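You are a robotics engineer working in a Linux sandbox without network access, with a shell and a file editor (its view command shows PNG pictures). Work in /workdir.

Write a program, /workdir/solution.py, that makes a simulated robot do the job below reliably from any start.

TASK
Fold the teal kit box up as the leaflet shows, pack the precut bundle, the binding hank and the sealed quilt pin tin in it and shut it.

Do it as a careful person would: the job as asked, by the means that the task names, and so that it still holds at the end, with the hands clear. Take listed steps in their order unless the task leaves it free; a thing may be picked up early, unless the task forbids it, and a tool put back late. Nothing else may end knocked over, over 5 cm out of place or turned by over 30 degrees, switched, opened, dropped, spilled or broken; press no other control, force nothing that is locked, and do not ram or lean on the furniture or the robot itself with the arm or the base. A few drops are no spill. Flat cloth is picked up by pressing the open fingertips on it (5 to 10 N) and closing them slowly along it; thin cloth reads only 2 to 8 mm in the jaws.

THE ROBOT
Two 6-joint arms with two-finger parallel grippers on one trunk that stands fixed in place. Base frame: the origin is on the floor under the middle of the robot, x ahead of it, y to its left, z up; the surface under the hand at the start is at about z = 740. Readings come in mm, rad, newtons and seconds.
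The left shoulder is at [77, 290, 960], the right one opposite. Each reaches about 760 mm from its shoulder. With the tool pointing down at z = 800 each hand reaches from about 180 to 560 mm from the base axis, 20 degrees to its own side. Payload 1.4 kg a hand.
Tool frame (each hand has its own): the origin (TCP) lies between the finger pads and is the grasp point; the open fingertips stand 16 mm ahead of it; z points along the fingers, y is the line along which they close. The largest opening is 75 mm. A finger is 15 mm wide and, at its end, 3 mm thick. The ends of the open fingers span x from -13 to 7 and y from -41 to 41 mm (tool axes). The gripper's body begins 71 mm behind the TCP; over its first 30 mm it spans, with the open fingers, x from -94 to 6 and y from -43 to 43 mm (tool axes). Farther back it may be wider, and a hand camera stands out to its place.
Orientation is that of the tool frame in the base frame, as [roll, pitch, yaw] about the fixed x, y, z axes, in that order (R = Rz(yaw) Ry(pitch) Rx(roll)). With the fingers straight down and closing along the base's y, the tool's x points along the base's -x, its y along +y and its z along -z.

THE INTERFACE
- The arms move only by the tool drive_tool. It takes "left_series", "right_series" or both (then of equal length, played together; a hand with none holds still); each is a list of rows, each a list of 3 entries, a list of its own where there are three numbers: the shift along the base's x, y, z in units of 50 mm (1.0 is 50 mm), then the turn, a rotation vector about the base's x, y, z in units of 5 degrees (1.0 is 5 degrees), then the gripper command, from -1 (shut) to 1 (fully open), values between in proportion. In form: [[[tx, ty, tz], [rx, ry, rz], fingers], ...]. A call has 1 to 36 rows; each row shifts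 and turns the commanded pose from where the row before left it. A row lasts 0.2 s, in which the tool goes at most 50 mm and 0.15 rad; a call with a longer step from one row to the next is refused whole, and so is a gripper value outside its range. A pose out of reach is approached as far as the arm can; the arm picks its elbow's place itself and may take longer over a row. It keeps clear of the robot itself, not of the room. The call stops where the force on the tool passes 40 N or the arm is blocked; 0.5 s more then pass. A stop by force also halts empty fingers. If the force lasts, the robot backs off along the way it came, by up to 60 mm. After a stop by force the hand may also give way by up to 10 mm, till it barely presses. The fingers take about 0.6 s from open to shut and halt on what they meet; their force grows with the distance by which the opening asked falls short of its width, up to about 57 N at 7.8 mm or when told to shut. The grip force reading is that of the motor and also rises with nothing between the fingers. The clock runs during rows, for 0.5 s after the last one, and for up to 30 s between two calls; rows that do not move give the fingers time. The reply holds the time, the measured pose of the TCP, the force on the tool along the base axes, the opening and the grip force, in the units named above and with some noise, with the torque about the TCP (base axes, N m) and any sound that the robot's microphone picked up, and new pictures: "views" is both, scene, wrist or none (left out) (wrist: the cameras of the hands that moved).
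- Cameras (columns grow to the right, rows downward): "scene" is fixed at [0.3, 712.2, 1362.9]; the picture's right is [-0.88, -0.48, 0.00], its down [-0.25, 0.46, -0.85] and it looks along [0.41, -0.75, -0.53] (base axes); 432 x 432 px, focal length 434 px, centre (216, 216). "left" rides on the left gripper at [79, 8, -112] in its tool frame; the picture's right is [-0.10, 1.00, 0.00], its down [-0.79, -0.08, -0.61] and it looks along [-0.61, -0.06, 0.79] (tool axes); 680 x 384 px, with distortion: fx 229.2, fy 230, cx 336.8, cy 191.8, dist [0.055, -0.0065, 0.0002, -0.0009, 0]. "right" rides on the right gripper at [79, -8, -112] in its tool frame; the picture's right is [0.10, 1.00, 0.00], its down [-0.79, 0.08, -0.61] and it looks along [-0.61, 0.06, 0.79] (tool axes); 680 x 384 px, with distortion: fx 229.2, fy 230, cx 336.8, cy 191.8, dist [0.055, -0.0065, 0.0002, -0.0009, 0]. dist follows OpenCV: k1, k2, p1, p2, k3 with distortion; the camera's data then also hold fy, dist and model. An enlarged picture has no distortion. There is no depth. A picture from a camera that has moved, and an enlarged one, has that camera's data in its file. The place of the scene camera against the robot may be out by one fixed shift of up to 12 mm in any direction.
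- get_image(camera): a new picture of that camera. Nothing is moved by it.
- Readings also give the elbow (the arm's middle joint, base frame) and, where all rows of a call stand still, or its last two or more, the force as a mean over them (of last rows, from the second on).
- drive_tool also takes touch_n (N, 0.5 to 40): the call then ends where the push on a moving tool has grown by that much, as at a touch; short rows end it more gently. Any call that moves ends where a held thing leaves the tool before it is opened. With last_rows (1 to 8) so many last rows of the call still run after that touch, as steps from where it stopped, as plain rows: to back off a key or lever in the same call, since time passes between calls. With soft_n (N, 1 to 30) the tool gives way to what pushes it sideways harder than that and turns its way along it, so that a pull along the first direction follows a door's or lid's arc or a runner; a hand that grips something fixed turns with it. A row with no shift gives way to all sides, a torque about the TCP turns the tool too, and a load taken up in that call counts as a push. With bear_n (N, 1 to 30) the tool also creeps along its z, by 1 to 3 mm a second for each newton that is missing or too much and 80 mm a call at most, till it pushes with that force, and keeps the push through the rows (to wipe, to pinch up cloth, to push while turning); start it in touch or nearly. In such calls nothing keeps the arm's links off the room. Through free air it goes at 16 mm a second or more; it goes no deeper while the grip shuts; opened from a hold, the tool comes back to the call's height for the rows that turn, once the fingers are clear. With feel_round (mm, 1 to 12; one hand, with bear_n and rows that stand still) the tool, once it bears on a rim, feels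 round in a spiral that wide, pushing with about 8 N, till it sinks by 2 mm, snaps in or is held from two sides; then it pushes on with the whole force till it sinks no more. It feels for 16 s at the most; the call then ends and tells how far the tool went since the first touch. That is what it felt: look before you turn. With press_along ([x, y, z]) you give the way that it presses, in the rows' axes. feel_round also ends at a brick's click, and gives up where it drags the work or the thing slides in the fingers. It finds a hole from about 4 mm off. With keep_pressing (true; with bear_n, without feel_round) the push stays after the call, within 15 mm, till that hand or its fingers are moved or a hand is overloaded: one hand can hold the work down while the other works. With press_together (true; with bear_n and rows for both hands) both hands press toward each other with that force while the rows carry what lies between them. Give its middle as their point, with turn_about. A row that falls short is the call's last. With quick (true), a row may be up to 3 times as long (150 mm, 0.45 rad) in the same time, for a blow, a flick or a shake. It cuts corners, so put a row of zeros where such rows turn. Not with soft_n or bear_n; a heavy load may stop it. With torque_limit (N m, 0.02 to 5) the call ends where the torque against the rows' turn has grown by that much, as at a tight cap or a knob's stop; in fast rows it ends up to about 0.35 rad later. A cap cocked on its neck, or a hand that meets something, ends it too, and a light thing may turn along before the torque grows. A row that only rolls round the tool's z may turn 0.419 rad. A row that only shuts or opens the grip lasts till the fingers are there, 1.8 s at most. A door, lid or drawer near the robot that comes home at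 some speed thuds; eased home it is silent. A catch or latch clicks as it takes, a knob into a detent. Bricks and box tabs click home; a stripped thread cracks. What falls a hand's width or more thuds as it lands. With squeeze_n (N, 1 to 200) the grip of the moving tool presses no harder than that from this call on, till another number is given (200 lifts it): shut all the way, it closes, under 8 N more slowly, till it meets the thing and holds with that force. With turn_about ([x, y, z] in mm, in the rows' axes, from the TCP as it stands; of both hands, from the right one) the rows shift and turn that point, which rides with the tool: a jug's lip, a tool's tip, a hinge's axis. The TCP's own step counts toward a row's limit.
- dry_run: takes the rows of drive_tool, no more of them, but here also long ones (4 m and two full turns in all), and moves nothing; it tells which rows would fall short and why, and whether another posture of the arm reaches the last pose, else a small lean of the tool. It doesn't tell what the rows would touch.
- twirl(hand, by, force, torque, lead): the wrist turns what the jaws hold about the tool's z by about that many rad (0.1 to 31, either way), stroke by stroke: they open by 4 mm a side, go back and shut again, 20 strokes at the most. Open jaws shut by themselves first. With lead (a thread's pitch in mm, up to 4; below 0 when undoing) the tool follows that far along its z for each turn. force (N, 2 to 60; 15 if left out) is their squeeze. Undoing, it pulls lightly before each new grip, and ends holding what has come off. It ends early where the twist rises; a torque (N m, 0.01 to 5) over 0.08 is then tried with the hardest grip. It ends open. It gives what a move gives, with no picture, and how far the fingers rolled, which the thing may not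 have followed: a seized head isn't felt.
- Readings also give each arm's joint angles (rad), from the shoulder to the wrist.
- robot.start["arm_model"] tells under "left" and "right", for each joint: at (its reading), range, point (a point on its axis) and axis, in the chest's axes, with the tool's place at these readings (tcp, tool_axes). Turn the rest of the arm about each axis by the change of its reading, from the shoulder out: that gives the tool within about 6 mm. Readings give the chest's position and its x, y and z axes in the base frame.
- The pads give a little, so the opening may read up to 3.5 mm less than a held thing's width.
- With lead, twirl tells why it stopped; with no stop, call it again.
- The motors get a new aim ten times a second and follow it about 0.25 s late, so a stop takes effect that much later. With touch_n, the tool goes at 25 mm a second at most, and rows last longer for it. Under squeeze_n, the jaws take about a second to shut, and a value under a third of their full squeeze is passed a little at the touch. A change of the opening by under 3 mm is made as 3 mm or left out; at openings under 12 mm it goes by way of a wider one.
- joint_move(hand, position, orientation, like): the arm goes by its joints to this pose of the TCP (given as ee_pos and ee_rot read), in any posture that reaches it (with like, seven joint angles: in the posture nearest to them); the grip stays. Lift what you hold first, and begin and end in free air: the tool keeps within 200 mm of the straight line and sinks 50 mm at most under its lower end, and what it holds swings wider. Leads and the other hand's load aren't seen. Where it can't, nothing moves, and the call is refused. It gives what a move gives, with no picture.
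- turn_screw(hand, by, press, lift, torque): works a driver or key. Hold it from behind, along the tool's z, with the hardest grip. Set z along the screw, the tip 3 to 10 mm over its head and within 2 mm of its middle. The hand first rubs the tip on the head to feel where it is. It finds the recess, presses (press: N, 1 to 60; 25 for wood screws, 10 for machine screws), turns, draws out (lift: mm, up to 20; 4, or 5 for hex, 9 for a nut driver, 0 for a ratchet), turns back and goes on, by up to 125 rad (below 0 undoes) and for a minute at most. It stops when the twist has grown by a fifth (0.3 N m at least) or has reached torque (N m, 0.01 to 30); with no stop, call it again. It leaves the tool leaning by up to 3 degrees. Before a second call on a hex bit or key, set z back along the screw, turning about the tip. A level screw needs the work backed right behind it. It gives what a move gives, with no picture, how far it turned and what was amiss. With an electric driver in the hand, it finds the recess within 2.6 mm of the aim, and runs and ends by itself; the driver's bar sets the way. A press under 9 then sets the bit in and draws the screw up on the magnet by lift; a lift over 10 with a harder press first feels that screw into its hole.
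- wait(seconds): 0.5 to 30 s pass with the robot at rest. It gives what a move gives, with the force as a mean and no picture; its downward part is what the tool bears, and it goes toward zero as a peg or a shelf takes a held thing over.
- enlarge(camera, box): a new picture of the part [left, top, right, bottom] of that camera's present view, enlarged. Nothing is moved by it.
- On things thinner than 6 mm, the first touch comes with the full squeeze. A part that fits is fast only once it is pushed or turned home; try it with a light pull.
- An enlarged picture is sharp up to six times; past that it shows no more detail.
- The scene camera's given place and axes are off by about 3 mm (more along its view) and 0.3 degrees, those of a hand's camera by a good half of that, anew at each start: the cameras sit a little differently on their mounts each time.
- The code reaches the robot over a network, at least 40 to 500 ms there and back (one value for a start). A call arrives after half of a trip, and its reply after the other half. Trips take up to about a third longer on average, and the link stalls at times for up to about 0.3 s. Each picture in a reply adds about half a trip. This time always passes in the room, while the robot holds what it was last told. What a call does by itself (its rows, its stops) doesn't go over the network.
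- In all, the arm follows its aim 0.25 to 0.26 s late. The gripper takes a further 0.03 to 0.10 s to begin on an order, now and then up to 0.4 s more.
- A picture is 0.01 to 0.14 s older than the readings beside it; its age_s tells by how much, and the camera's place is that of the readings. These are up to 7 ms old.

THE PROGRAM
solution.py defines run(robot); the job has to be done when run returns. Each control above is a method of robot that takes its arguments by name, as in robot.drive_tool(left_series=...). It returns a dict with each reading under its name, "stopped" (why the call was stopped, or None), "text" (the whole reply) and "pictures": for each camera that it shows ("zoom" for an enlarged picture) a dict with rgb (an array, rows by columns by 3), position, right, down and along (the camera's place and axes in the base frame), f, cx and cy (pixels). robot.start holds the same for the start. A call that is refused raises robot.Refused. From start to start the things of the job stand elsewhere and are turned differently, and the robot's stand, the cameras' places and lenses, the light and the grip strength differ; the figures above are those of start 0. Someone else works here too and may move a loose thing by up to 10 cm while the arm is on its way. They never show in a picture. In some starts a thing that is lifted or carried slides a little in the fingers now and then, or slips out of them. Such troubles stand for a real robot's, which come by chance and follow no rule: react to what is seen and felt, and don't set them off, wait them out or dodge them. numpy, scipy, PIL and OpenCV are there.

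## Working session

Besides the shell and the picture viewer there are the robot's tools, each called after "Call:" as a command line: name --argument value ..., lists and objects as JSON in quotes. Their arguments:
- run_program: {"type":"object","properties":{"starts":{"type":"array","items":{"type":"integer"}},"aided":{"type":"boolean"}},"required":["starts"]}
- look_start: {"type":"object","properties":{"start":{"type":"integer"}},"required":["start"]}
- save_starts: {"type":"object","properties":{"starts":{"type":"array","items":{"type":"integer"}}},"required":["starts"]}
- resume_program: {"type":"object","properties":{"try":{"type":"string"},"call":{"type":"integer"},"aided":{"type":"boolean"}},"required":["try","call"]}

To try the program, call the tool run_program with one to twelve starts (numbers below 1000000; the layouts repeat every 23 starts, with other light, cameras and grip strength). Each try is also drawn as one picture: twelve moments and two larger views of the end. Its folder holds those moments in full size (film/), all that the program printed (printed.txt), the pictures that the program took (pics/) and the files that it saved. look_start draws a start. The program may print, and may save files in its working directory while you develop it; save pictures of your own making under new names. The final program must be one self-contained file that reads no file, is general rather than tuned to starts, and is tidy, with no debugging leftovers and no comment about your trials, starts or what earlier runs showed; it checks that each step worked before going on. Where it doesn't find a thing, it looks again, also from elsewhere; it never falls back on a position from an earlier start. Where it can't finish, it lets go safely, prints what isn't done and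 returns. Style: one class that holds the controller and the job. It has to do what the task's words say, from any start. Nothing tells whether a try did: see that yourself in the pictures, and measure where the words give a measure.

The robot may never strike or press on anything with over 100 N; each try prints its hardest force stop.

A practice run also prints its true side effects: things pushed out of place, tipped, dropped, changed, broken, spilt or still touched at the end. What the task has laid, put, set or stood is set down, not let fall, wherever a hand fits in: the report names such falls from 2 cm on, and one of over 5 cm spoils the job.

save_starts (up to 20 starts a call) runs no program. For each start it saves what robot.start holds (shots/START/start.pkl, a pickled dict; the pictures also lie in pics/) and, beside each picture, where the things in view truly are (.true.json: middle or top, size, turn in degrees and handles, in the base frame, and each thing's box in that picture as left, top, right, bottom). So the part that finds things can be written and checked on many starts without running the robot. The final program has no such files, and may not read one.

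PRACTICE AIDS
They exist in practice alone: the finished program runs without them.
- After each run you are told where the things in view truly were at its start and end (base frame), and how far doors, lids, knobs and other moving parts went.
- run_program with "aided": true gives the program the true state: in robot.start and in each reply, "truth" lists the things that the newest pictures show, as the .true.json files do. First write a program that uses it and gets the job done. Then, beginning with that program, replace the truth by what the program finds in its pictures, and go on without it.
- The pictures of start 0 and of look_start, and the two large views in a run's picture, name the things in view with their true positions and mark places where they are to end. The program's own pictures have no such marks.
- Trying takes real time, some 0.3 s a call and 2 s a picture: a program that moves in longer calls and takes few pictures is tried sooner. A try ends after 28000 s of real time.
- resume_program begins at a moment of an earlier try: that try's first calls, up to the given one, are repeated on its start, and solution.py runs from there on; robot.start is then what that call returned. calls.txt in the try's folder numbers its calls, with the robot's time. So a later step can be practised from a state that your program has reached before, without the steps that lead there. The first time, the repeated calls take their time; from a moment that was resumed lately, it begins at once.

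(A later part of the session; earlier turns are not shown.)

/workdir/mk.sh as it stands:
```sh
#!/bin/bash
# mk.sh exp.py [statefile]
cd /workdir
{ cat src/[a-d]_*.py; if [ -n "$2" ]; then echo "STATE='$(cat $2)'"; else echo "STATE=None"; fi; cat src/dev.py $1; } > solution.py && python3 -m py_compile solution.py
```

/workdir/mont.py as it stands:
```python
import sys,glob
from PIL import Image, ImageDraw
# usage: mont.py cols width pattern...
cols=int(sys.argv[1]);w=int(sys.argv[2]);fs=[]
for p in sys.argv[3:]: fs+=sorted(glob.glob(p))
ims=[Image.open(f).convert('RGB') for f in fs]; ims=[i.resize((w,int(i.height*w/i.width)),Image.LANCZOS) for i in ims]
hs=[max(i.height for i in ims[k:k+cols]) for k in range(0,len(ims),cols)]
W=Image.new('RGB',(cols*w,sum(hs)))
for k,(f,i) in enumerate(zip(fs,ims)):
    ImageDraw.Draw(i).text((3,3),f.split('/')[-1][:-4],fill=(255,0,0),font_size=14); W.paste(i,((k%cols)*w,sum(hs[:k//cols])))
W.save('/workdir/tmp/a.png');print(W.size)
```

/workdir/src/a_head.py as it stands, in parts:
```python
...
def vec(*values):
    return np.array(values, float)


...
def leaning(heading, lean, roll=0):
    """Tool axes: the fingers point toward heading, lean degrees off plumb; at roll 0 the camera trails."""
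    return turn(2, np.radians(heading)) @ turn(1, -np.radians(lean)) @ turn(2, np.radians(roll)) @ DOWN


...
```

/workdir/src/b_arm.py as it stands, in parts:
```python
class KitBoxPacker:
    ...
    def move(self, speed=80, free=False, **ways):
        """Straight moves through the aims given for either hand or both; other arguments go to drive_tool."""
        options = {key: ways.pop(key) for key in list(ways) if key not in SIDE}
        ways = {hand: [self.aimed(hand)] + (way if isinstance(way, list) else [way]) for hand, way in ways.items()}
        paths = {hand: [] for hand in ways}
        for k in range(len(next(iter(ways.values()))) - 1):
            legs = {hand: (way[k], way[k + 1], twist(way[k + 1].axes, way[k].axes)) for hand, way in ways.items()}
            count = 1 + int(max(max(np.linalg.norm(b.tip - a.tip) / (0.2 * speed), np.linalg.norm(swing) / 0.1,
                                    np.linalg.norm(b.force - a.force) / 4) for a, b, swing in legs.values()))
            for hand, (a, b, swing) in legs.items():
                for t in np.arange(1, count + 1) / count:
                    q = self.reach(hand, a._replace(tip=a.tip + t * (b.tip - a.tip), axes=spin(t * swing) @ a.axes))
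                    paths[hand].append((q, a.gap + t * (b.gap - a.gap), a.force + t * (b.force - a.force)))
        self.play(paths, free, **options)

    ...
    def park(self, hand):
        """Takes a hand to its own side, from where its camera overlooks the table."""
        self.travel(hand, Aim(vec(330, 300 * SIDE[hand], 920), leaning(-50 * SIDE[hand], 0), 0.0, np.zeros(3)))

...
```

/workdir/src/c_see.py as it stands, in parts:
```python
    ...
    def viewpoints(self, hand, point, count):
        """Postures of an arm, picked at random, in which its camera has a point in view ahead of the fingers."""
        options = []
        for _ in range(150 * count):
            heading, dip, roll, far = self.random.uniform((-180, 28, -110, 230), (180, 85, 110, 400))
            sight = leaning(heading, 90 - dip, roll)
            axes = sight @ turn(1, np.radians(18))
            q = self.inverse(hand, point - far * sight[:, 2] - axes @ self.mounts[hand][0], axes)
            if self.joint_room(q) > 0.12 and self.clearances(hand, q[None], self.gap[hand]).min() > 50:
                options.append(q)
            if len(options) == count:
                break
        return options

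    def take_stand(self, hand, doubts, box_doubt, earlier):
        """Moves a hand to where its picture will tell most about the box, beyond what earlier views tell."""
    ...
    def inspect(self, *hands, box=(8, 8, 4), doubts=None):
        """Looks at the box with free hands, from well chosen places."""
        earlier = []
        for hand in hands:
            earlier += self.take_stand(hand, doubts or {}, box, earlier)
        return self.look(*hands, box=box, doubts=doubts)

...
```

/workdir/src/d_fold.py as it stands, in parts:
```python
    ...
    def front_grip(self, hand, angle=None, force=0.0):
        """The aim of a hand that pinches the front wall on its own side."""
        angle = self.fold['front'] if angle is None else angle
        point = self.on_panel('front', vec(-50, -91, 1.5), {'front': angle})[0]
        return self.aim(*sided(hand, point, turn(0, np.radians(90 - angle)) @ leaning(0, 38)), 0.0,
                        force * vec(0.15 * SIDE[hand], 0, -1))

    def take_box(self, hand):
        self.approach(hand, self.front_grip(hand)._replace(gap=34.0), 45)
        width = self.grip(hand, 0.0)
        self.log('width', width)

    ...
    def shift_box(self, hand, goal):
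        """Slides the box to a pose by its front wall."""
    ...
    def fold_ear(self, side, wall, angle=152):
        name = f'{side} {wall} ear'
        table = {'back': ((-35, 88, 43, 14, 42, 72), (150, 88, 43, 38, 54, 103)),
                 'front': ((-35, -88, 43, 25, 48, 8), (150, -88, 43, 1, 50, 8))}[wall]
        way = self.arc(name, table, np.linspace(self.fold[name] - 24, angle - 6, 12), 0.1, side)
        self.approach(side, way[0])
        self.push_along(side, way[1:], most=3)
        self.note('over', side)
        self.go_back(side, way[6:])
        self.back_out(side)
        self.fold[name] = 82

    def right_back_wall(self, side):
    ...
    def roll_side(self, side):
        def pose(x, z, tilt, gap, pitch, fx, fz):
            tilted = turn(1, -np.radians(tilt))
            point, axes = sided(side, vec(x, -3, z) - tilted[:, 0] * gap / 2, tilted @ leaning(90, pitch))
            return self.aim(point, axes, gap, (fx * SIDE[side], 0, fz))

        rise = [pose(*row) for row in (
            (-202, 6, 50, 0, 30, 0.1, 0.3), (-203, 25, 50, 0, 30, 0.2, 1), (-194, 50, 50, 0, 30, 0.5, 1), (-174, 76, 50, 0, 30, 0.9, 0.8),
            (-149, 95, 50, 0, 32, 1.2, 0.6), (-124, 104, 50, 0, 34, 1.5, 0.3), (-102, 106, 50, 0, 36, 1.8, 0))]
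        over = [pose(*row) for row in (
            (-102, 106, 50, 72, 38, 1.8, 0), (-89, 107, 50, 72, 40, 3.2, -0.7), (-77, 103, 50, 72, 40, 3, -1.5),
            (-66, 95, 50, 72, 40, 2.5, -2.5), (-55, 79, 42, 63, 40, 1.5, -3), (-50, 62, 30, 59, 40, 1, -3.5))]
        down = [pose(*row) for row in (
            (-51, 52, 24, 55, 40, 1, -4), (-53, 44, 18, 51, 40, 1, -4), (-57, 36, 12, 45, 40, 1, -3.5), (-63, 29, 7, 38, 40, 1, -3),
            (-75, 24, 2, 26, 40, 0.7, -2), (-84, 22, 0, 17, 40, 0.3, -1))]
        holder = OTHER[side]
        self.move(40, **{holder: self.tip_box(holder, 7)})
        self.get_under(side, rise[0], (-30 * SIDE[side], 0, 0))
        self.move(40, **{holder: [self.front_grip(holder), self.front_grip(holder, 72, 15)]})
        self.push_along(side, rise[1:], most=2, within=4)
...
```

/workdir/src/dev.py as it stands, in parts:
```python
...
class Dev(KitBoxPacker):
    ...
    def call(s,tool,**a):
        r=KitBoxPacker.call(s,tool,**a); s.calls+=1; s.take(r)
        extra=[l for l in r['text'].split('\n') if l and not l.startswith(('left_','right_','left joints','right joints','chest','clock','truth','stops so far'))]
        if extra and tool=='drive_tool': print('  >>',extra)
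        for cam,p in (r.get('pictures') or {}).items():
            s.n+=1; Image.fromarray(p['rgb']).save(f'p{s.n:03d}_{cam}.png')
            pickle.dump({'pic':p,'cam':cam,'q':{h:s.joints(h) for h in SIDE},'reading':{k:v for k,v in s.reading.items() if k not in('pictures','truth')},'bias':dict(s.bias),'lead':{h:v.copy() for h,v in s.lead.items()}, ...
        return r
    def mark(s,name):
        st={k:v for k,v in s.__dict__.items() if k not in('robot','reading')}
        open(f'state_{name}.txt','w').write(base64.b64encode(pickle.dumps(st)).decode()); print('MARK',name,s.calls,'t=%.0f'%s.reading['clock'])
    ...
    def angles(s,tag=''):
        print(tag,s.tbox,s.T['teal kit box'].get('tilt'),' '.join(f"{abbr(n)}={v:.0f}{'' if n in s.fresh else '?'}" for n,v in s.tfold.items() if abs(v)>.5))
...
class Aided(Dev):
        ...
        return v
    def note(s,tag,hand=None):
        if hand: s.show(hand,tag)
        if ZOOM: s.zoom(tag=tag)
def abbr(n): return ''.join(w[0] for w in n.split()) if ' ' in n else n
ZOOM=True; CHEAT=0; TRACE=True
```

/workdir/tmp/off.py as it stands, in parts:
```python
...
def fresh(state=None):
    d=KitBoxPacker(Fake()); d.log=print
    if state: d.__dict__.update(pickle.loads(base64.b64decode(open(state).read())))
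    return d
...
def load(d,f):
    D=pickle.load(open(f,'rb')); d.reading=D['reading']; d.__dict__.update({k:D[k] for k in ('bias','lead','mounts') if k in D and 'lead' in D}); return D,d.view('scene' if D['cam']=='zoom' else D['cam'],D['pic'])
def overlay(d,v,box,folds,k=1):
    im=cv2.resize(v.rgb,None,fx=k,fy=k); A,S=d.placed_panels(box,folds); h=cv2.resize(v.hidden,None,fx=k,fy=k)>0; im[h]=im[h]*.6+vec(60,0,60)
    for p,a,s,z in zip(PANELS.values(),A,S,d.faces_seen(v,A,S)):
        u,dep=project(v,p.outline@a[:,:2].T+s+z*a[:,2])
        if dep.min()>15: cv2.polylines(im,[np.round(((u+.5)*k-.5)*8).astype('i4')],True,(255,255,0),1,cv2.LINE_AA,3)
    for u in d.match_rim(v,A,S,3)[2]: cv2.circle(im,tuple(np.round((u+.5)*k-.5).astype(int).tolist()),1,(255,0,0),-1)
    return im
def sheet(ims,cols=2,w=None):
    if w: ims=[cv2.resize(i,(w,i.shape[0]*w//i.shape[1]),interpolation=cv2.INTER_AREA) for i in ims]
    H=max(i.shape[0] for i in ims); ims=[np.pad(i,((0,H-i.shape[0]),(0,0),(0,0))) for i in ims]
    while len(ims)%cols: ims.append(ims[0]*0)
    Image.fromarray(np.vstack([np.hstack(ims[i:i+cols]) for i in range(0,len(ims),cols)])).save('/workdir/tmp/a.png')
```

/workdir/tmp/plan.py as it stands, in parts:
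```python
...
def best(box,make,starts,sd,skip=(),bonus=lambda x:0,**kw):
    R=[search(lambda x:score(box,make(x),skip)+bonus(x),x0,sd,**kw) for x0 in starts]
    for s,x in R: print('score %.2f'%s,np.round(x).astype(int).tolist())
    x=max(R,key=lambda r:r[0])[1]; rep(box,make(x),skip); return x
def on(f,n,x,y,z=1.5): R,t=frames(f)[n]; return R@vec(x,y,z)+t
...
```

```bash
cd /workdir && ls runs/050_start19/*.png | tr '\n' ' '; cat > tmp/ov2.py <<'E'
exec(open('/workdir/tmp/off.py').read())
d=fresh(); ims=[]
for f in sys.argv[1:]:
    D,v=load(d,f); ims+=[cv2.resize(v.rgb,None,fx=1.3,fy=1.3),overlay(d,v,D['box'],D['tfold'],1.3)]
sheet(ims,2)
E
python3 tmp/ov2.py $(ls runs/050_start19/p*right.pkl | head -2)
```

```text
runs/050_start19/film.png runs/050_start19/p056_right.png runs/050_start19/p057_zoom.png runs/050_start19/p058_zoom.png runs/050_start19/p059_right.png runs/050_start19/p060_zoom.png runs/050_start19/p061_right.png 
```

View /workdir/tmp/a.png

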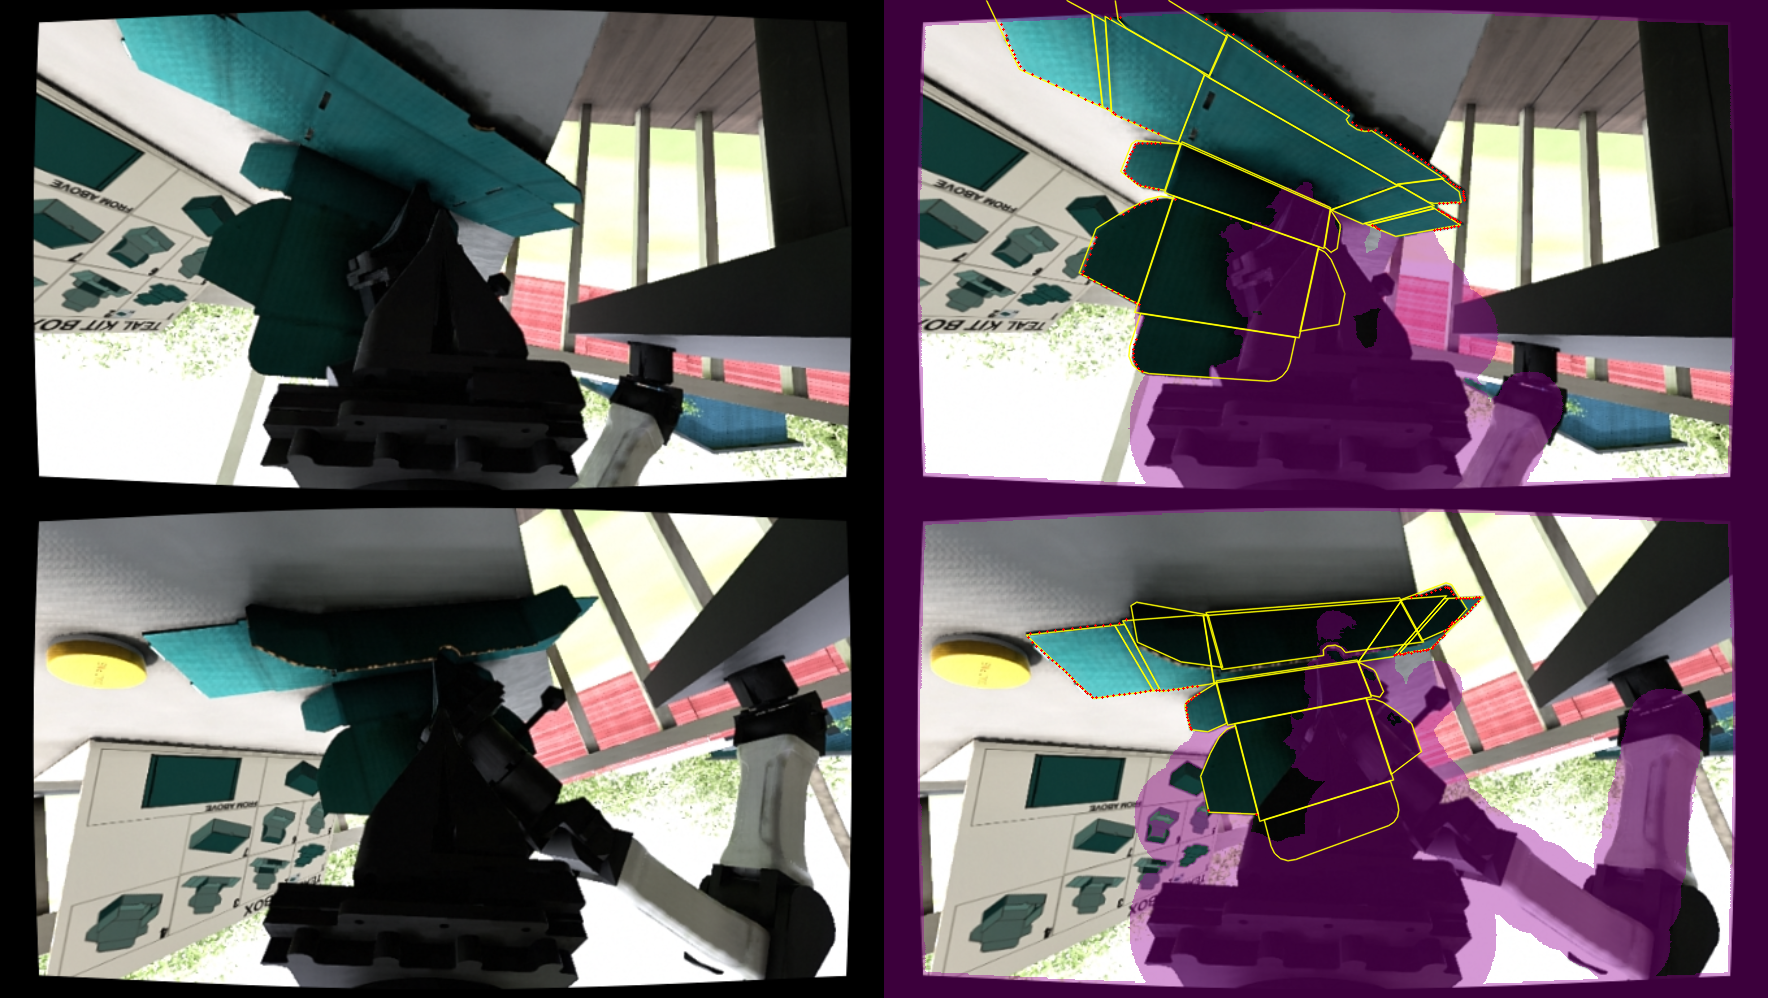

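```bash
cd /workdir
python3 - <<'E'
s=open('src/dev.py').read()
s=s.replace("""    def note(s,tag,hand=None):""","""    def inspect(s,*hands,**k):
        if not ORACLE: return KitBoxPacker.inspect(s,*hands,**k)
        if getattr(s,'DRY',0): return
        s.call('get_image',camera='scene'); s.fold.update(s.tfold); s.box=s.tbox+(5,-1,0); s.angles('oracle')
    def note(s,tag,hand=None):""")
s=s.replace("ZOOM=True;","ORACLE=True; ZOOM=True;")
open('src/dev.py','w').write(s)
E
cat > src/e1.py <<'E'
def run(robot):
    global TRACE; TRACE=False
    d=Aided(robot); d.fold.update(d.tfold)
    d.park('right'); d.take_box('left'); d.shift_box('left',vec(450,0,-90)); d.move(left=d.front_grip('left',None,12)); d.note('shifted','left')
    d.inspect('right'); d.mark('b')
    d.fold_ear('right','back'); d.fold_ear('right','front')
    d.inspect('right'); d.mark('c')
    d.right_back_wall('right'); d.fold['back']=91
    d.roll_side('right'); d.mark('d')
E
./mk.sh src/e1.py runs/050_start19/state_a.txt && python3 dry.py
```

```text
width 74.9
mark b
mark c
mark up
width 74.9
width 74.9
mark d
dry ok
```

Call:
resume_program --try "050_start19" --call 230 --aided true

```text
start 19: the program ran to its end; ended at 558 s after 103 calls; force stops 0; side effects: kit box front is still touched; kit box right front ear is still touched; kit box right inner is still touched; picture: runs/051_start19/film.png
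truly, at the start (base frame, mm): teal kit box middle [463.0, -45.0, 741.0], turned -81.0 degrees; precut bundle middle [567.0, -341.0, 749.0], turned 65.0 degrees; teal kit box inside top [466.0, -44.0, 743.0], turned -81.0 degrees; binding hank middle [555.0, 411.0, 748.0], turned -178.0 degrees; sealed quilt pin tin middle [630.0, -224.0, 748.0], turned -167.0 degrees; teal kit box left front ear middle [357.0, 61.0, 741.0], turned to -0.0 degrees (shut 90.0, open 0.0); teal kit box left wall top middle [437.0, 113.0, 741.0], turned to 0.0 degrees (shut 90.0, open 0.0); teal kit box left inner wall middle [432.0, 144.0, 741.0], turned to 0.0 degrees (shut 90.0, open 0.0); teal kit box left outer wall middle [442.0, 81.0, 741.0], turned to -0.0 degrees (shut 90.0, open 0.0); teal kit box right front ear middle [396.0, -178.0, 741.0], turned to -0.0 degrees (shut 90.0, open 0.0); teal kit box front wall middle [376.0, -59.0, 741.0], turned to 0.0 degrees (shut 90.0, open 0.0); teal kit box left back ear middle [529.0, 88.0, 741.0], turned to 0.0 degrees (shut 90.0, open 0.0); teal kit box right outer wall middle [483.0, -171.0, 741.0], turned to -0.0 degrees (shut 90.0, open 0.0); teal kit box right wall top middle [488.0, -203.0, 741.0], turned to 0.0 degrees (shut 90.0, open 0.0); teal kit box right inner wall middle [493.0, -234.0, 741.0], turned to 0.0 degrees (shut 90.0, open 0.0); teal kit box back wall middle [550.0, -31.0, 741.0], turned to -0.0 degrees (shut 90.0, open 0.0)
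truly, at the end (base frame, mm): teal kit box middle [438.0, -12.0, 752.0], turned -97.0 degrees; precut bundle middle [567.0, -341.0, 749.0], turned 65.0 degrees; teal kit box inside top [442.0, -12.0, 754.0], turned -97.0 degrees; binding hank middle [555.0, 411.0, 748.0], turned -178.0 degrees; sealed quilt pin tin middle [630.0, -224.0, 748.0], turned -167.0 degrees; teal kit box right front ear middle [395.0, -100.0, 785.0], turned to 90.0 degrees (shut 90.0, open 0.0); teal kit box right wall top middle [425.0, -105.0, 822.0], turned to 9.0 degrees (shut 90.0, open 0.0); teal kit box right outer wall middle [426.0, -107.0, 789.0], turned to 88.8 degrees (shut 90.0, open 0.0); teal kit box right inner wall middle [424.0, -99.0, 853.0], turned to -1.9 degrees (shut 90.0, open 0.0); teal kit box left front ear middle [386.0, 116.0, 767.0], turned to -17.5 degrees (shut 90.0, open 0.0); teal kit box front wall middle [380.0, -3.0, 778.0], turned to 92.3 degrees (shut 90.0, open 0.0); teal kit box left outer wall middle [453.0, 114.0, 744.0], turned to 5.0 degrees (shut 90.0, open 0.0); teal kit box left wall top middle [456.0, 146.0, 744.0], turned to 0.8 degrees (shut 90.0, open 0.0); teal kit box right back ear middle [508.0, -131.0, 788.0], turned to -47.6 degrees (shut 90.0, open 0.0); teal kit box right lid wing middle [510.0, -119.0, 877.0], turned to 0.1 degrees (shut 90.0, open 0.0); teal kit box back wall middle [502.0, -17.0, 783.0], turned to 78.2 degrees (shut 90.0, open 0.0)
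truly, parts that move: teal kit box left front ear turns from 90 (shut) to 0 (open) degrees: -0 at the start, -42.4 to 0.1 on the way, -17.5 at the end; teal kit box left wall top turns from 90 (shut) to 0 (open) degrees: 0 at the start, 0 to 0.8 on the way, 0.8 at the end; teal kit box left inner wall turns from 90 (shut) to 0 (open) degrees: 0 at the start, 0 to 0.5 on the way, 0.5 at the end; teal kit box left outer wall turns from 90 (shut) to 0 (open) degrees: -0 at the start, -0 to 5 on the way, 5 at the end; teal kit box right front ear turns from 90 (shut) to 0 (open) degrees: -0 at the start, -42.4 to 157 on the way, 90 at the end; teal kit box front wall turns from 90 (shut) to 0 (open) degrees: 0 at the start, 0 to 151.1 on the way, 92.3 at the end; teal kit box left back ear turns from 90 (shut) to 0 (open) degrees: 0 at the start, -37.2 to 0 on the way, -35.1 at the end; teal kit box right outer wall turns from 90 (shut) to 0 (open) degrees: -0 at the start, -0 to 90.9 on the way, 88.8 at the end
lw=13? rfe=82 rbe=-40?
MARK c 278 t=494
upright r p=[88.2 56.  38.9] err=[-3.3 -4.1 -4.4] F=[ 0.  -0.1 -0. ] w=0.0
upright [457.   6. -85.] 0 front=81 back=82 lid=-5 lfe=-21 lbe=-37? lw=13? rfe=82 rbe=-40?
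free r p=[120.9  65.9  44.2] err=[-1.  -4.2 -5.7] F=[0. 0. 0.] w=0.0
free [457.   5. -86.] 0 front=81 back=82 lid=-5? lfe=-21 lbe=-37? lw=13? rfe=82 rbe=-40?
up r p=[ 99.5  -2.4 109.3] err=[-3.7  1.7  1.9] F=[-0.7  0.   0. ] w=0.0
up [451.   0. -88.] 0 front=91 back=82 lid=-5 lfe=-18 lbe=-35? lw=13? lo=1 lt=1 rfe=89 rbe=-40? ro=85 rt=8 ri=7
MARK up 307 t=534
over r p=[76.7 -5.2 47.1] err=[ 3.  -4.2 -5.4] F=[-0.4  0.  -1.5] w=60.2
over [452.   0. -87.] 0 front=91 back=82 lid=-5 lfe=-18 lbe=-35? lw=13? lo=1 lt=1 rfe=89 rbe=-40? ro=84 rt=5 ri=4
roll r p=[ 77.7 -12.3  32.6] err=[ 1.6 -9.3 -8.3] F=[-1.  0. -4.] w=54.6
roll [452.   0. -87.] 0 front=91 back=82 lid=-5? lfe=-18 lbe=-35 lw=13? lo=1 lt=1 rfe=89 rbe=-40? ro=84 rt=11 ri=10
roll r p=[ 77.6 -12.6  26.7] err=[ 0.3 -9.6 -9.4] F=[-1.  0. -4.] w=50.8
roll [452.   1. -87.] 0 front=91 back=82 lid=-5? lfe=-18 lbe=-35 lw=13? lo=1 lt=1 rfe=89 rbe=-40? ro=84 rt=18 ri=14
roll r p=[ 77.8 -11.4  26.8] err=[-1.2 -8.4 -4.5] F=[-1.   0.  -3.5] w=46.9
roll [452.   1. -87.] 0 front=91 back=84 lid=-5? lfe=-18 lbe=-35 lw=13? lo=1 lt=1 rfe=90 rbe=-40? ro=90 rt=20 ri=8
roll r p=[ 83.3 -10.   28.5] err=[ 1.4 -7.   1.8] F=[-1.  0. -3.] w=43.4
roll [454.   0. -88.] 0 front=90 back=84 lid=-5? lfe=-18 lbe=-35 lw=13? lo=1 lt=1 rfe=101 rbe=-40? ro=91 rt=24 ri=4
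roll r p=[89.1 -8.4 30. ] err=[ 1.1 -5.4  6.4] F=[-0.7  0.  -2. ] w=42.0
roll [454.   0. -88.] 0 front=90 back=84 lid=-5? lfe=-18 lbe=-35 lw=13? lo=1 lt=1 rfe=102 rbe=-40? ro=91 rt=28 ri=2
roll r p=[96.  -6.6 32.6] err=[ 3.5 -3.6 10.6] F=[-0.3 -0.  -1. ] w=40.2
roll [454.   0. -88.] 0 front=90 back=84 lid=-5? lfe=-18 lbe=-35 lw=13? lo=1 lt=1 rfe=102 rbe=-40? ro=91 rt=28 ri=1
width 40.6
pinch r p=[95.4 -7.2 31.8] err=[ 2.9 -4.2  9.8] F=[-0.3 -0.  -1. ] w=40.6
pinch [454.   0. -88.] 0 front=90 back=84 lid=-5? lfe=-18 lbe=-35 lw=13? lo=1 lt=1 rfe=101 rbe=-40? ro=91 rt=28 ri=1
width 40.6
pinch r p=[95.3 -7.2 31.8] err=[ 2.8 -4.2  9.8] F=[-0.3 -0.  -1. ] w=40.6
pinch [454.   0. -88.] 0 front=90 back=84 lid=-5? lfe=-18 lbe=-35 lw=13? lo=1 lt=1 rfe=101 rbe=-40? ro=91 rt=28 ri=1
open r p=[95.3 -7.2 31.8] err=[ 2.8 -4.2  9.8] F=[-0.3 -0.  -1. ] w=40.9
open [454.   0. -88.] 0 front=90 back=84 lid=-5? lfe=-18 lbe=-35 lw=13? lo=1 lt=1 rfe=101 rbe=-40? ro=91 rt=28 ri=2
MARK d 333 t=558
```

```bash
cd /workdir; head -14 runs/051_start19/printed.txt | cut -c1-140; python3 mont.py 4 400 $(ls runs/051_start19/p0*zoom.png | head -8)
```

```text
width 2.8
shifted l p=[-51.4 -59.5  30.9] err=[-1.5  3.5 -2.3] F=[  1.8   0.  -12. ] w=2.8
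shifted [451.   1. -89.] 0 front=82 back=91 lid=-5 lfe=-21 lbe=-37 lw=13 rfe=-19 rbe=-40?
oracle [451.   1. -89.] 0 front=82 back=91 lid=-5 lfe=-21 lbe=-37 lw=13 rfe=-19 rbe=-40?
MARK b 240 t=446
over r p=[57.7 34.4 31.4] err=[-5.8 -8.2 -7.7] F=[-0.2  0.4  0. ] w=0.0
over [451.   0. -89.] 0 front=81 back=84 lid=-5 lfe=-21 lbe=-37? lw=13? rfe=-19 rbe=-40?
over r p=[ 57.6 -38.6  34.5] err=[-1.6 -5.5 -2.9] F=[-0.4 -0.7 -0.1] w=0.0
over [451.   0. -89.] 0 front=81 back=84 lid=-5? lfe=-21 lbe=-37? lw=13? rfe=150 rbe=-40?
oracle [451.   0. -89.] 0 front=81 back=84 lid=-5? lfe=-21 lbe=-37? lw=13? rfe=82 rbe=-40?
MARK c 278 t=494
upright r p=[88.2 56.  38.9] err=[-3.3 -4.1 -4.4] F=[ 0.  -0.1 -0. ] w=0.0
upright [457.   6. -85.] 0 front=81 back=82 lid=-5 lfe=-21 lbe=-37? lw=13? rfe=82 rbe=-40?
free r p=[120.9  65.9  44.2] err=[-1.  -4.2 -5.7] F=[0. 0. 0.] w=0.0
(1600, 800)
```

View /workdir/tmp/a.png

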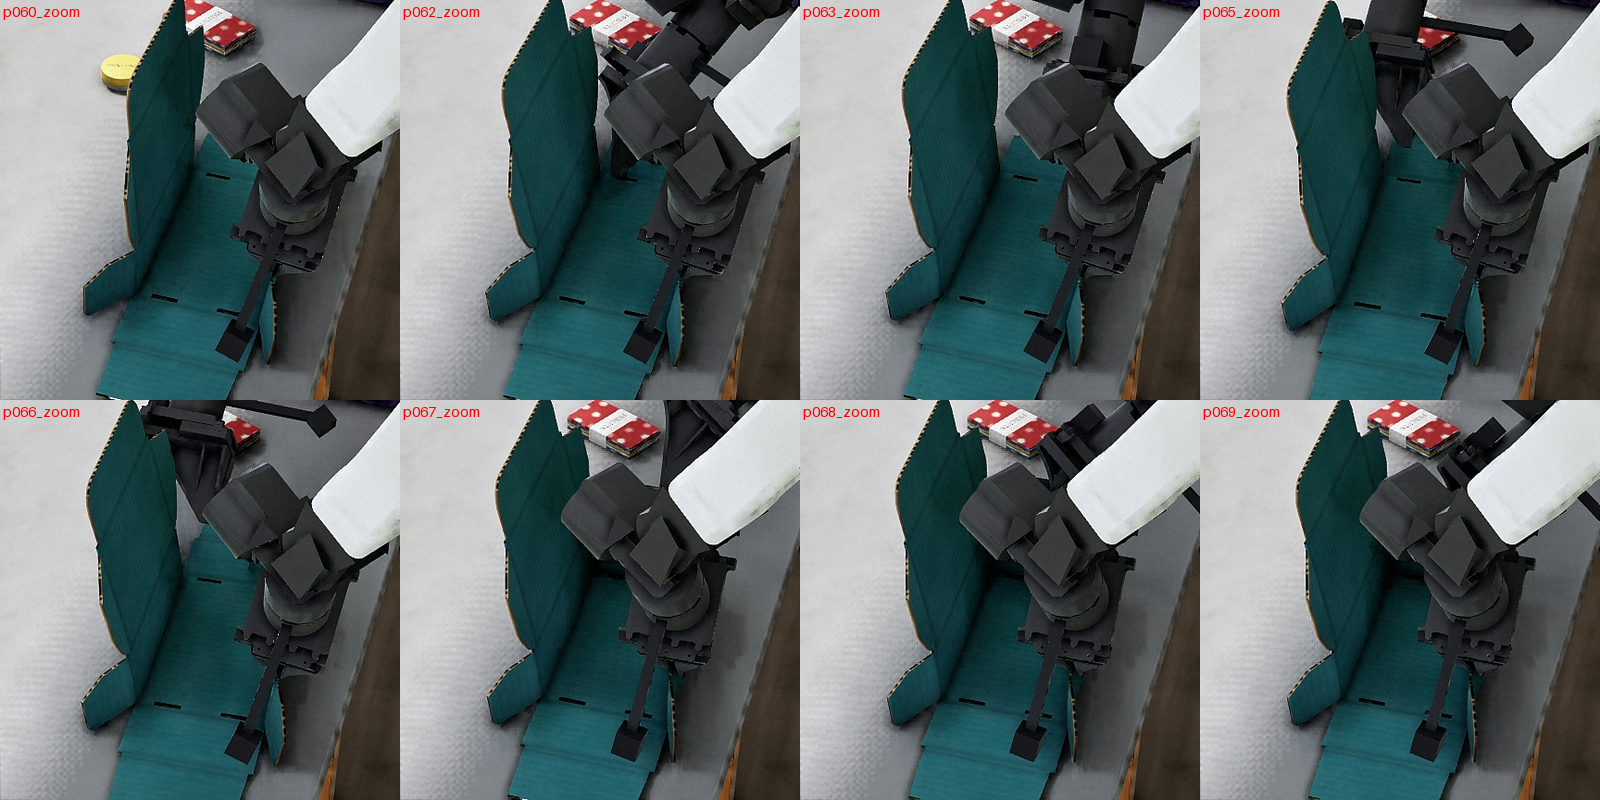

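```bash
cd /workdir
cat > tmp/p5.py <<'E'
exec(open('/workdir/tmp/plan.py').read())
box=(452,0,-90)
F={'lid':-5,'left wing':12,'front':82,'left front ear':-20,'right front ear':-20,'right back ear':-38,'back':91}
def pt(a,r,al): return on(F|{'left back ear':a},'left back ear',-95-r,al)
def make(x):
    R=leaning(*x[2:5]); p=pt(x[0],x[1],88)
    return [(F|{'left back ear':e},('left',p-k*R[:,2],R,0)) for e,k in((-46,0),(-46,25),(-36,0))]
x=best(box,make,[[-68,56,16,42,72],[-68,56,20,42,20]],[4,3,6,5,20],lo=[-80,45,-20,25,-180],hi=[-55,62,50,55,180],n=10)
def make(x):
    return [(F|{'left back ear':e},('left',pt(e-6,43,88),leaning(*x),0)) for e in(-20,10)]
x=best(box,make,[[14,42,72],[20,42,20]],[6,5,20],lo=[-20,25,-180],hi=[50,55,180],n=8,skip=('left back ear',))
E
python3 tmp/p5.py
```

```text
score 1.10 [-75, 62, 21, 50, 51]
score 1.10 [-72, 62, 25, 46, 56]
l [-114.  117.   32.] m=0.66 c=17 left back ear[  6   2 -26] t=56 a=44 
l [-130.  110.   49.] m=0.71 c=23 left wing[  3 -43 -74] t=73 a=50 
l [-114.  117.   32.] m=0.66 c=23 left wing[   3  -43 -100] t=56 a=44 
score 1.31 [20, 55, 84]
score 1.31 [16, 48, 94]
l [-134.   77.   31.] m=0.67 c=30 left wing[  3 -43 -74] t=37 a=63 
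l [-138.   55.   30.] m=0.67 c=35 left inner[  3  43 -74] t=37 a=63 
```

```bash
cd /workdir && python3 - <<'E'
s=open('src/d_fold.py').read()
s=s.replace("""'back': ((-35, 88, 43, 14, 42, 72), (150, 88, 43, 38, 54, 103)),""","""'back': ((-72, 88, 62, 20, 49, 55), (-25, 88, 43, 18, 48, 75), (150, 88, 43, 38, 54, 103)),""")
s=s.replace("np.linspace(self.fold[name] - 24, angle - 6, 12), 0.1, side)","np.linspace(self.fold[name] - {'back': 32, 'front': 24}[wall], angle - 6, 12), 0.1, side)")
s=s.replace("(-174, 76, 50, 0, 30, 0.9, 0.8),","(-174, 74, 50, 20, 30, 0.9, 0.8),").replace("(-149, 95, 50, 0, 32, 1.2, 0.6), (-124, 104, 50, 0, 34, 1.5, 0.3), (-102, 106, 50, 0, 36, 1.8, 0))]","(-149, 92, 50, 50, 32, 1.2, 0.6), (-124, 101, 50, 72, 34, 1.5, 0.3), (-102, 103, 50, 72, 36, 1.8, 0))]")
s=s.replace("(-102, 106, 50, 72, 38, 1.8, 0), (-89, 107, 50, 72, 40, 3.2, -0.7), (-77, 103, 50, 72, 40, 3, -1.5),\n            (-66, 95,","(-89, 104, 50, 72, 40, 2.5, -0.5), (-77, 101, 50, 72, 40, 2.5, -1.2),\n            (-66, 94,")
open('src/d_fold.py','w').write(s)
s=open('src/b_arm.py').read()
s=s.replace("np.linalg.norm(b.force - a.force) / 4) for","np.linalg.norm(b.force - a.force) / 4, abs(b.gap - a.gap) / 8) for")
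open('src/b_arm.py','w').write(s)
s=open('src/c_see.py').read()
s=s.replace("self.random.uniform((-180, 28, -110, 230), (180, 85, 110, 400))","self.random.uniform((-180, 42, -110, 230), (180, 88, 110, 400))")
open('src/c_see.py','w').write(s)
s=open('src/dev.py').read()
s=s.replace("""        s.call('get_image',camera='scene'); s.fold""","""        for h in hands: s.take_stand(h,k.get('doubts') or {},(5,5,3),[]); s.call('get_image',camera=h)
        s.call('get_image',camera='scene'); s.fold""")
open('src/dev.py','w').write(s)
E
cat > src/e1.py <<'E'
def run(robot):
    global TRACE; TRACE=False
    d=Aided(robot); d.fold.update(d.tfold)
    d.fold_ear('right','back'); d.fold_ear('right','front')
    d.inspect('right',doubts={'back':10,'right back ear':12,'right front ear':12}); d.mark('c')
    d.right_back_wall('right'); d.fold['back']=91
    d.roll_side('right'); d.inspect('right',doubts={'right top':10,'right inner':12}); d.mark('d')
E
./mk.sh src/e1.py runs/051_start19/state_b.txt && python3 dry.py
```

```text
mark c
    approach 471 right 22 [122.  76.  62.] room 0.08 [ 10.  -7. 132.]
    approach 472 right 5 [84. 78. 39.] room 0.10 [  6.  -7. 167.]
    push_along 332 right 1 [84. 73. 41.] room 0.16 [  1.  -4. 163.]
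    push_along 332 right 1 [84. 67. 43.] room 0.18 [ -3.  -1. 159.]
    go_back 858 right 3 [84. 73. 41.] room 0.16 [ -8.  -4. 156.]
    withdraw 482 right 4 [123.  71.  64.] room 0.09 [  1.  -5. 163.]
    get_under 852 right 23 [247.  -3.  31.] room 0.10 [ 14.  -3. 216.]
mark up
width 74.9
width 74.9
mark d
dry ok
```

Call:
resume_program --try "051_start19" --call 240 --aided true

```text
start 19: the program ran to its end; ended at 566 s after 96 calls; force stops 0; side effects: kit box front is still touched; picture: runs/052_start19/film.png
truly, at the start (base frame, mm): teal kit box middle [463.0, -45.0, 741.0], turned -81.0 degrees; precut bundle middle [567.0, -341.0, 749.0], turned 65.0 degrees; teal kit box inside top [466.0, -44.0, 743.0], turned -81.0 degrees; binding hank middle [555.0, 411.0, 748.0], turned -178.0 degrees; sealed quilt pin tin middle [630.0, -224.0, 748.0], turned -167.0 degrees; teal kit box left front ear middle [357.0, 61.0, 741.0], turned to -0.0 degrees (shut 90.0, open 0.0); teal kit box left wall top middle [437.0, 113.0, 741.0], turned to 0.0 degrees (shut 90.0, open 0.0); teal kit box left inner wall middle [432.0, 144.0, 741.0], turned to 0.0 degrees (shut 90.0, open 0.0); teal kit box left outer wall middle [442.0, 81.0, 741.0], turned to -0.0 degrees (shut 90.0, open 0.0); teal kit box right front ear middle [396.0, -178.0, 741.0], turned to -0.0 degrees (shut 90.0, open 0.0); teal kit box front wall middle [376.0, -59.0, 741.0], turned to 0.0 degrees (shut 90.0, open 0.0); teal kit box left back ear middle [529.0, 88.0, 741.0], turned to 0.0 degrees (shut 90.0, open 0.0); teal kit box right outer wall middle [483.0, -171.0, 741.0], turned to -0.0 degrees (shut 90.0, open 0.0); teal kit box right wall top middle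 [488.0, -203.0, 741.0], turned to 0.0 degrees (shut 90.0, open 0.0); teal kit box right inner wall middle [493.0, -234.0, 741.0], turned to 0.0 degrees (shut 90.0, open 0.0); teal kit box back wall middle [550.0, -31.0, 741.0], turned to -0.0 degrees (shut 90.0, open 0.0)
truly, at the end (base frame, mm): teal kit box middle [448.0, -1.0, 742.0], turned -90.0 degrees; precut bundle middle [567.0, -341.0, 749.0], turned 65.0 degrees; teal kit box inside top [452.0, -1.0, 743.0], turned -90.0 degrees; binding hank middle [555.0, 411.0, 748.0], turned -178.0 degrees; sealed quilt pin tin middle [630.0, -224.0, 748.0], turned -167.0 degrees; teal kit box left front ear middle [381.0, 118.0, 769.0], turned to -17.7 degrees (shut 90.0, open 0.0); teal kit box front wall middle [390.0, -1.0, 770.0], turned to 91.7 degrees (shut 90.0, open 0.0); teal kit box right wall top middle [448.0, -136.0, 790.0], turned to 40.7 degrees (shut 90.0, open 0.0); teal kit box right inner wall middle [448.0, -110.0, 806.0], turned to 61.9 degrees (shut 90.0, open 0.0); teal kit box left outer wall middle [447.0, 126.0, 742.0], turned to 0.7 degrees (shut 90.0, open 0.0); teal kit box right outer wall middle [448.0, -118.0, 764.0], turned to 51.0 degrees (shut 90.0, open 0.0); teal kit box right front ear middle [416.0, -97.0, 768.0], turned to 88.1 degrees (shut 90.0, open 0.0); teal kit box left wall top middle [447.0, 159.0, 742.0], turned to 1.1 degrees (shut 90.0, open 0.0); teal kit box right lid wing middle [527.0, -109.0, 856.0], turned to 0.1 degrees (shut 90.0, open 0.0); teal kit box back wall middle [510.0, -1.0, 770.0], turned to 83.0 degrees (shut 90.0, open 0.0); teal kit box left back ear middle [525.0, 115.0, 767.0], turned to -37.2 degrees (shut 90.0, open 0.0)
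truly, parts that move: teal kit box left front ear turns from 90 (shut) to 0 (open) degrees: -0 at the start, -20.6 to -0 on the way, -17.7 at the end; teal kit box left wall top turns from 90 (shut) to 0 (open) degrees: 0 at the start, 0 to 1.1 on the way, 1.1 at the end; teal kit box left inner wall turns from 90 (shut) to 0 (open) degrees: 0 at the start, 0 to 0.8 on the way, 0.8 at the end; teal kit box left outer wall turns from 90 (shut) to 0 (open) degrees: -0 at the start, -0 to 3 on the way, 0.7 at the end; teal kit box right front ear turns from 90 (shut) to 0 (open) degrees: -0 at the start, -19.4 to 153.7 on the way, 88.1 at the end; teal kit box front wall turns from 90 (shut) to 0 (open) degrees: 0 at the start, 0 to 91.7 on the way, 91.7 at the end; teal kit box left back ear turns from 90 (shut) to 0 (open) degrees: 0 at the start, -37.2 to 0 on the way, -37.2 at the end; teal kit box right outer wall turns from 90 (shut) to 0 (open) degrees: -0 at the start, -0.3 to 90.4 on the way, 51 at the end
fe=-21 lbe=-37? lw=13? lo=1 rfe=81 rbe=75 rw=-1
free r p=[119.5  70.4  52.1] err=[-1.9 -2.7 -7.4] F=[0. 0. 0.] w=0.0
free [450.  -1. -90.] 0 front=81 back=92 lid=-5? lfe=-21 lbe=-37? lw=13? lo=1 rfe=81 rbe=75
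up r p=[122.9  -3.2  77.5] err=[-1.3  1.3  4.3] F=[-0.7  0.   0. ] w=72.4
up [449.   0. -89.] 0 front=92 back=81 lid=-5? lfe=-18 lbe=-37? lw=13? lo=1 lt=1 li=1 rfe=89 rbe=89 ro=87 rt=6 ri=6
MARK up 308 t=539
over r p=[75.7  1.3 49.8] err=[-2.1  5.3  8.5] F=[-0.7  0.  -2.3] w=59.8
over [449.   0. -89.] 0 front=92 back=82 lid=-5 lfe=-18 lbe=-37? lw=13? lo=1 lt=1 li=1? rfe=90 rbe=90 ro=90 rt=64 ri=29
roll r p=[76.5 -0.8 43.1] err=[0.4 2.2 2.3] F=[-1.  0. -4.] w=54.6
roll [449.   0. -89.] 0 front=92 back=83 lid=-5 lfe=-18 lbe=-37? lw=13? lo=1 lt=1 li=1? rfe=90 rbe=90 ro=90 rt=67 ri=42
roll r p=[77.8 -5.9 31.1] err=[ 0.6 -2.9 -5. ] F=[-1.  0. -4.] w=49.7
roll [449.   0. -89.] 0 front=92 back=83 lid=-5 lfe=-18 lbe=-37? lw=13? lo=1 lt=1 li=1? rfe=90 rbe=90 ro=90 rt=68 ri=58
roll r p=[79.  -7.1 26. ] err=[ 0.  -4.1 -5.3] F=[-1.   0.  -3.5] w=44.1
roll [449.   0. -89.] 0 front=91 back=83 lid=-5? lfe=-18 lbe=-37 lw=13? lo=1 lt=1 li=1? rfe=90 rbe=90 ro=90 rt=69 ri=69
roll r p=[81.1 -8.7 20.4] err=[-0.8 -5.7 -6.3] F=[-1.  0. -3.] w=39.2
roll [449.   0. -89.] 0 front=91 back=83 lid=-5? lfe=-18 lbe=-37 lw=13? lo=1 lt=1 li=1? rfe=89 rbe=89 ro=88 rt=70 ri=77
roll r p=[86.4 -9.6 17.3] err=[-1.6 -6.6 -6.3] F=[-0.7 -0.  -2. ] w=25.9
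roll [449.   0. -89.] 0 front=91 back=83 lid=-5? lfe=-18 lbe=-37 lw=13? lo=1 lt=1 li=1? rfe=90 rbe=89 ro=89 rt=73 ri=89
roll r p=[91.7 -9.7 16.3] err=[-0.8 -6.7 -5.7] F=[-0.3 -0.  -1. ] w=15.7
roll [449.   0. -89.] 0 front=91 back=83 lid=-5? lfe=-18 lbe=-37 lw=13? lo=1 lt=1 li=1? rfe=90 rbe=89 ro=89 rt=72 ri=101
width 9.1
pinch r p=[94.5 -9.  16.9] err=[ 2.  -6.  -5.1] F=[-0.3 -0.  -1. ] w=9.1
pinch [449.   0. -89.] 0 front=91 back=83 lid=-5? lfe=-18 lbe=-37 lw=13? lo=1 lt=1 li=1? rfe=90 rbe=90 ro=90 rt=69 ri=111
width 8.8
pinch r p=[94.5 -9.  16.9] err=[ 2.  -6.  -5.1] F=[-0.3 -0.  -1. ] w=8.8
pinch [449.   0. -89.] 0 front=92 back=83 lid=-5? lfe=-18 lbe=-37 lw=13? lo=1 lt=1 li=1? rfe=90 rbe=90 ro=90 rt=69 ri=111
open r p=[92.9 -8.9 17.4] err=[ 0.4 -5.9 -4.6] F=[-0.3 -0.  -1. ] w=29.7
open [449.   0. -89.] 0 front=92 back=83 lid=-5? lfe=-18 lbe=-37 lw=13? lo=1 lt=1 li=1? rfe=90 rbe=89 ro=89 rt=66 ri=102
oracle [448.  -1. -90.] 0 front=92 back=83 lid=-5? lfe=-18 lbe=-37 lw=13? lo=1 lt=1 li=1? rfe=88 rbe=81 ro=51 rt=41 ri=62
MARK d 336 t=566
```

```bash
cd /workdir && head -9 runs/052_start19/printed.txt | cut -c1-140; ls runs/052_start19/*right.png; python3 mont.py 2 800 $(ls runs/052_start19/p0*right.png)
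```

```text
over r p=[59.  31.7 28.6] err=[-0.3 -2.4 -2.1] F=[-0.3  0.6  0. ] w=0.0
over [450.   0. -90.] 0 front=82 back=81 lid=-5 lfe=-21 lbe=-37? lw=13? rfe=-19 rbe=146
over r p=[ 58.4 -40.1  33.3] err=[-2.1 -4.1  0.3] F=[-0.4 -0.7 -0.1] w=0.0
over [450.   0. -90.] 0 front=81 back=81 lid=-5? lfe=-21 lbe=-37? lw=13? rfe=151 rbe=75
oracle [450.   0. -90.] 0 front=81 back=81 lid=-5 lfe=-21 lbe=-37 lw=13 rfe=81 rbe=75
MARK c 280 t=498
upright r p=[85.2 64.3 44.2] err=[ 3.   1.1 -4.5] F=[ 0.  -2.3 -0.1] w=0.0
upright [450.  -1. -90.] 4 front=85 back=92 lid=-5 lfe=-21 lbe=-37? lw=13? lo=1 rfe=81 rbe=75 rw=-1
free r p=[119.5  70.4  52.1] err=[-1.9 -2.7 -7.4] F=[0. 0. 0.] w=0.0
runs/052_start19/p064_right.png
runs/052_start19/p079_right.png
(1600, 451)
```

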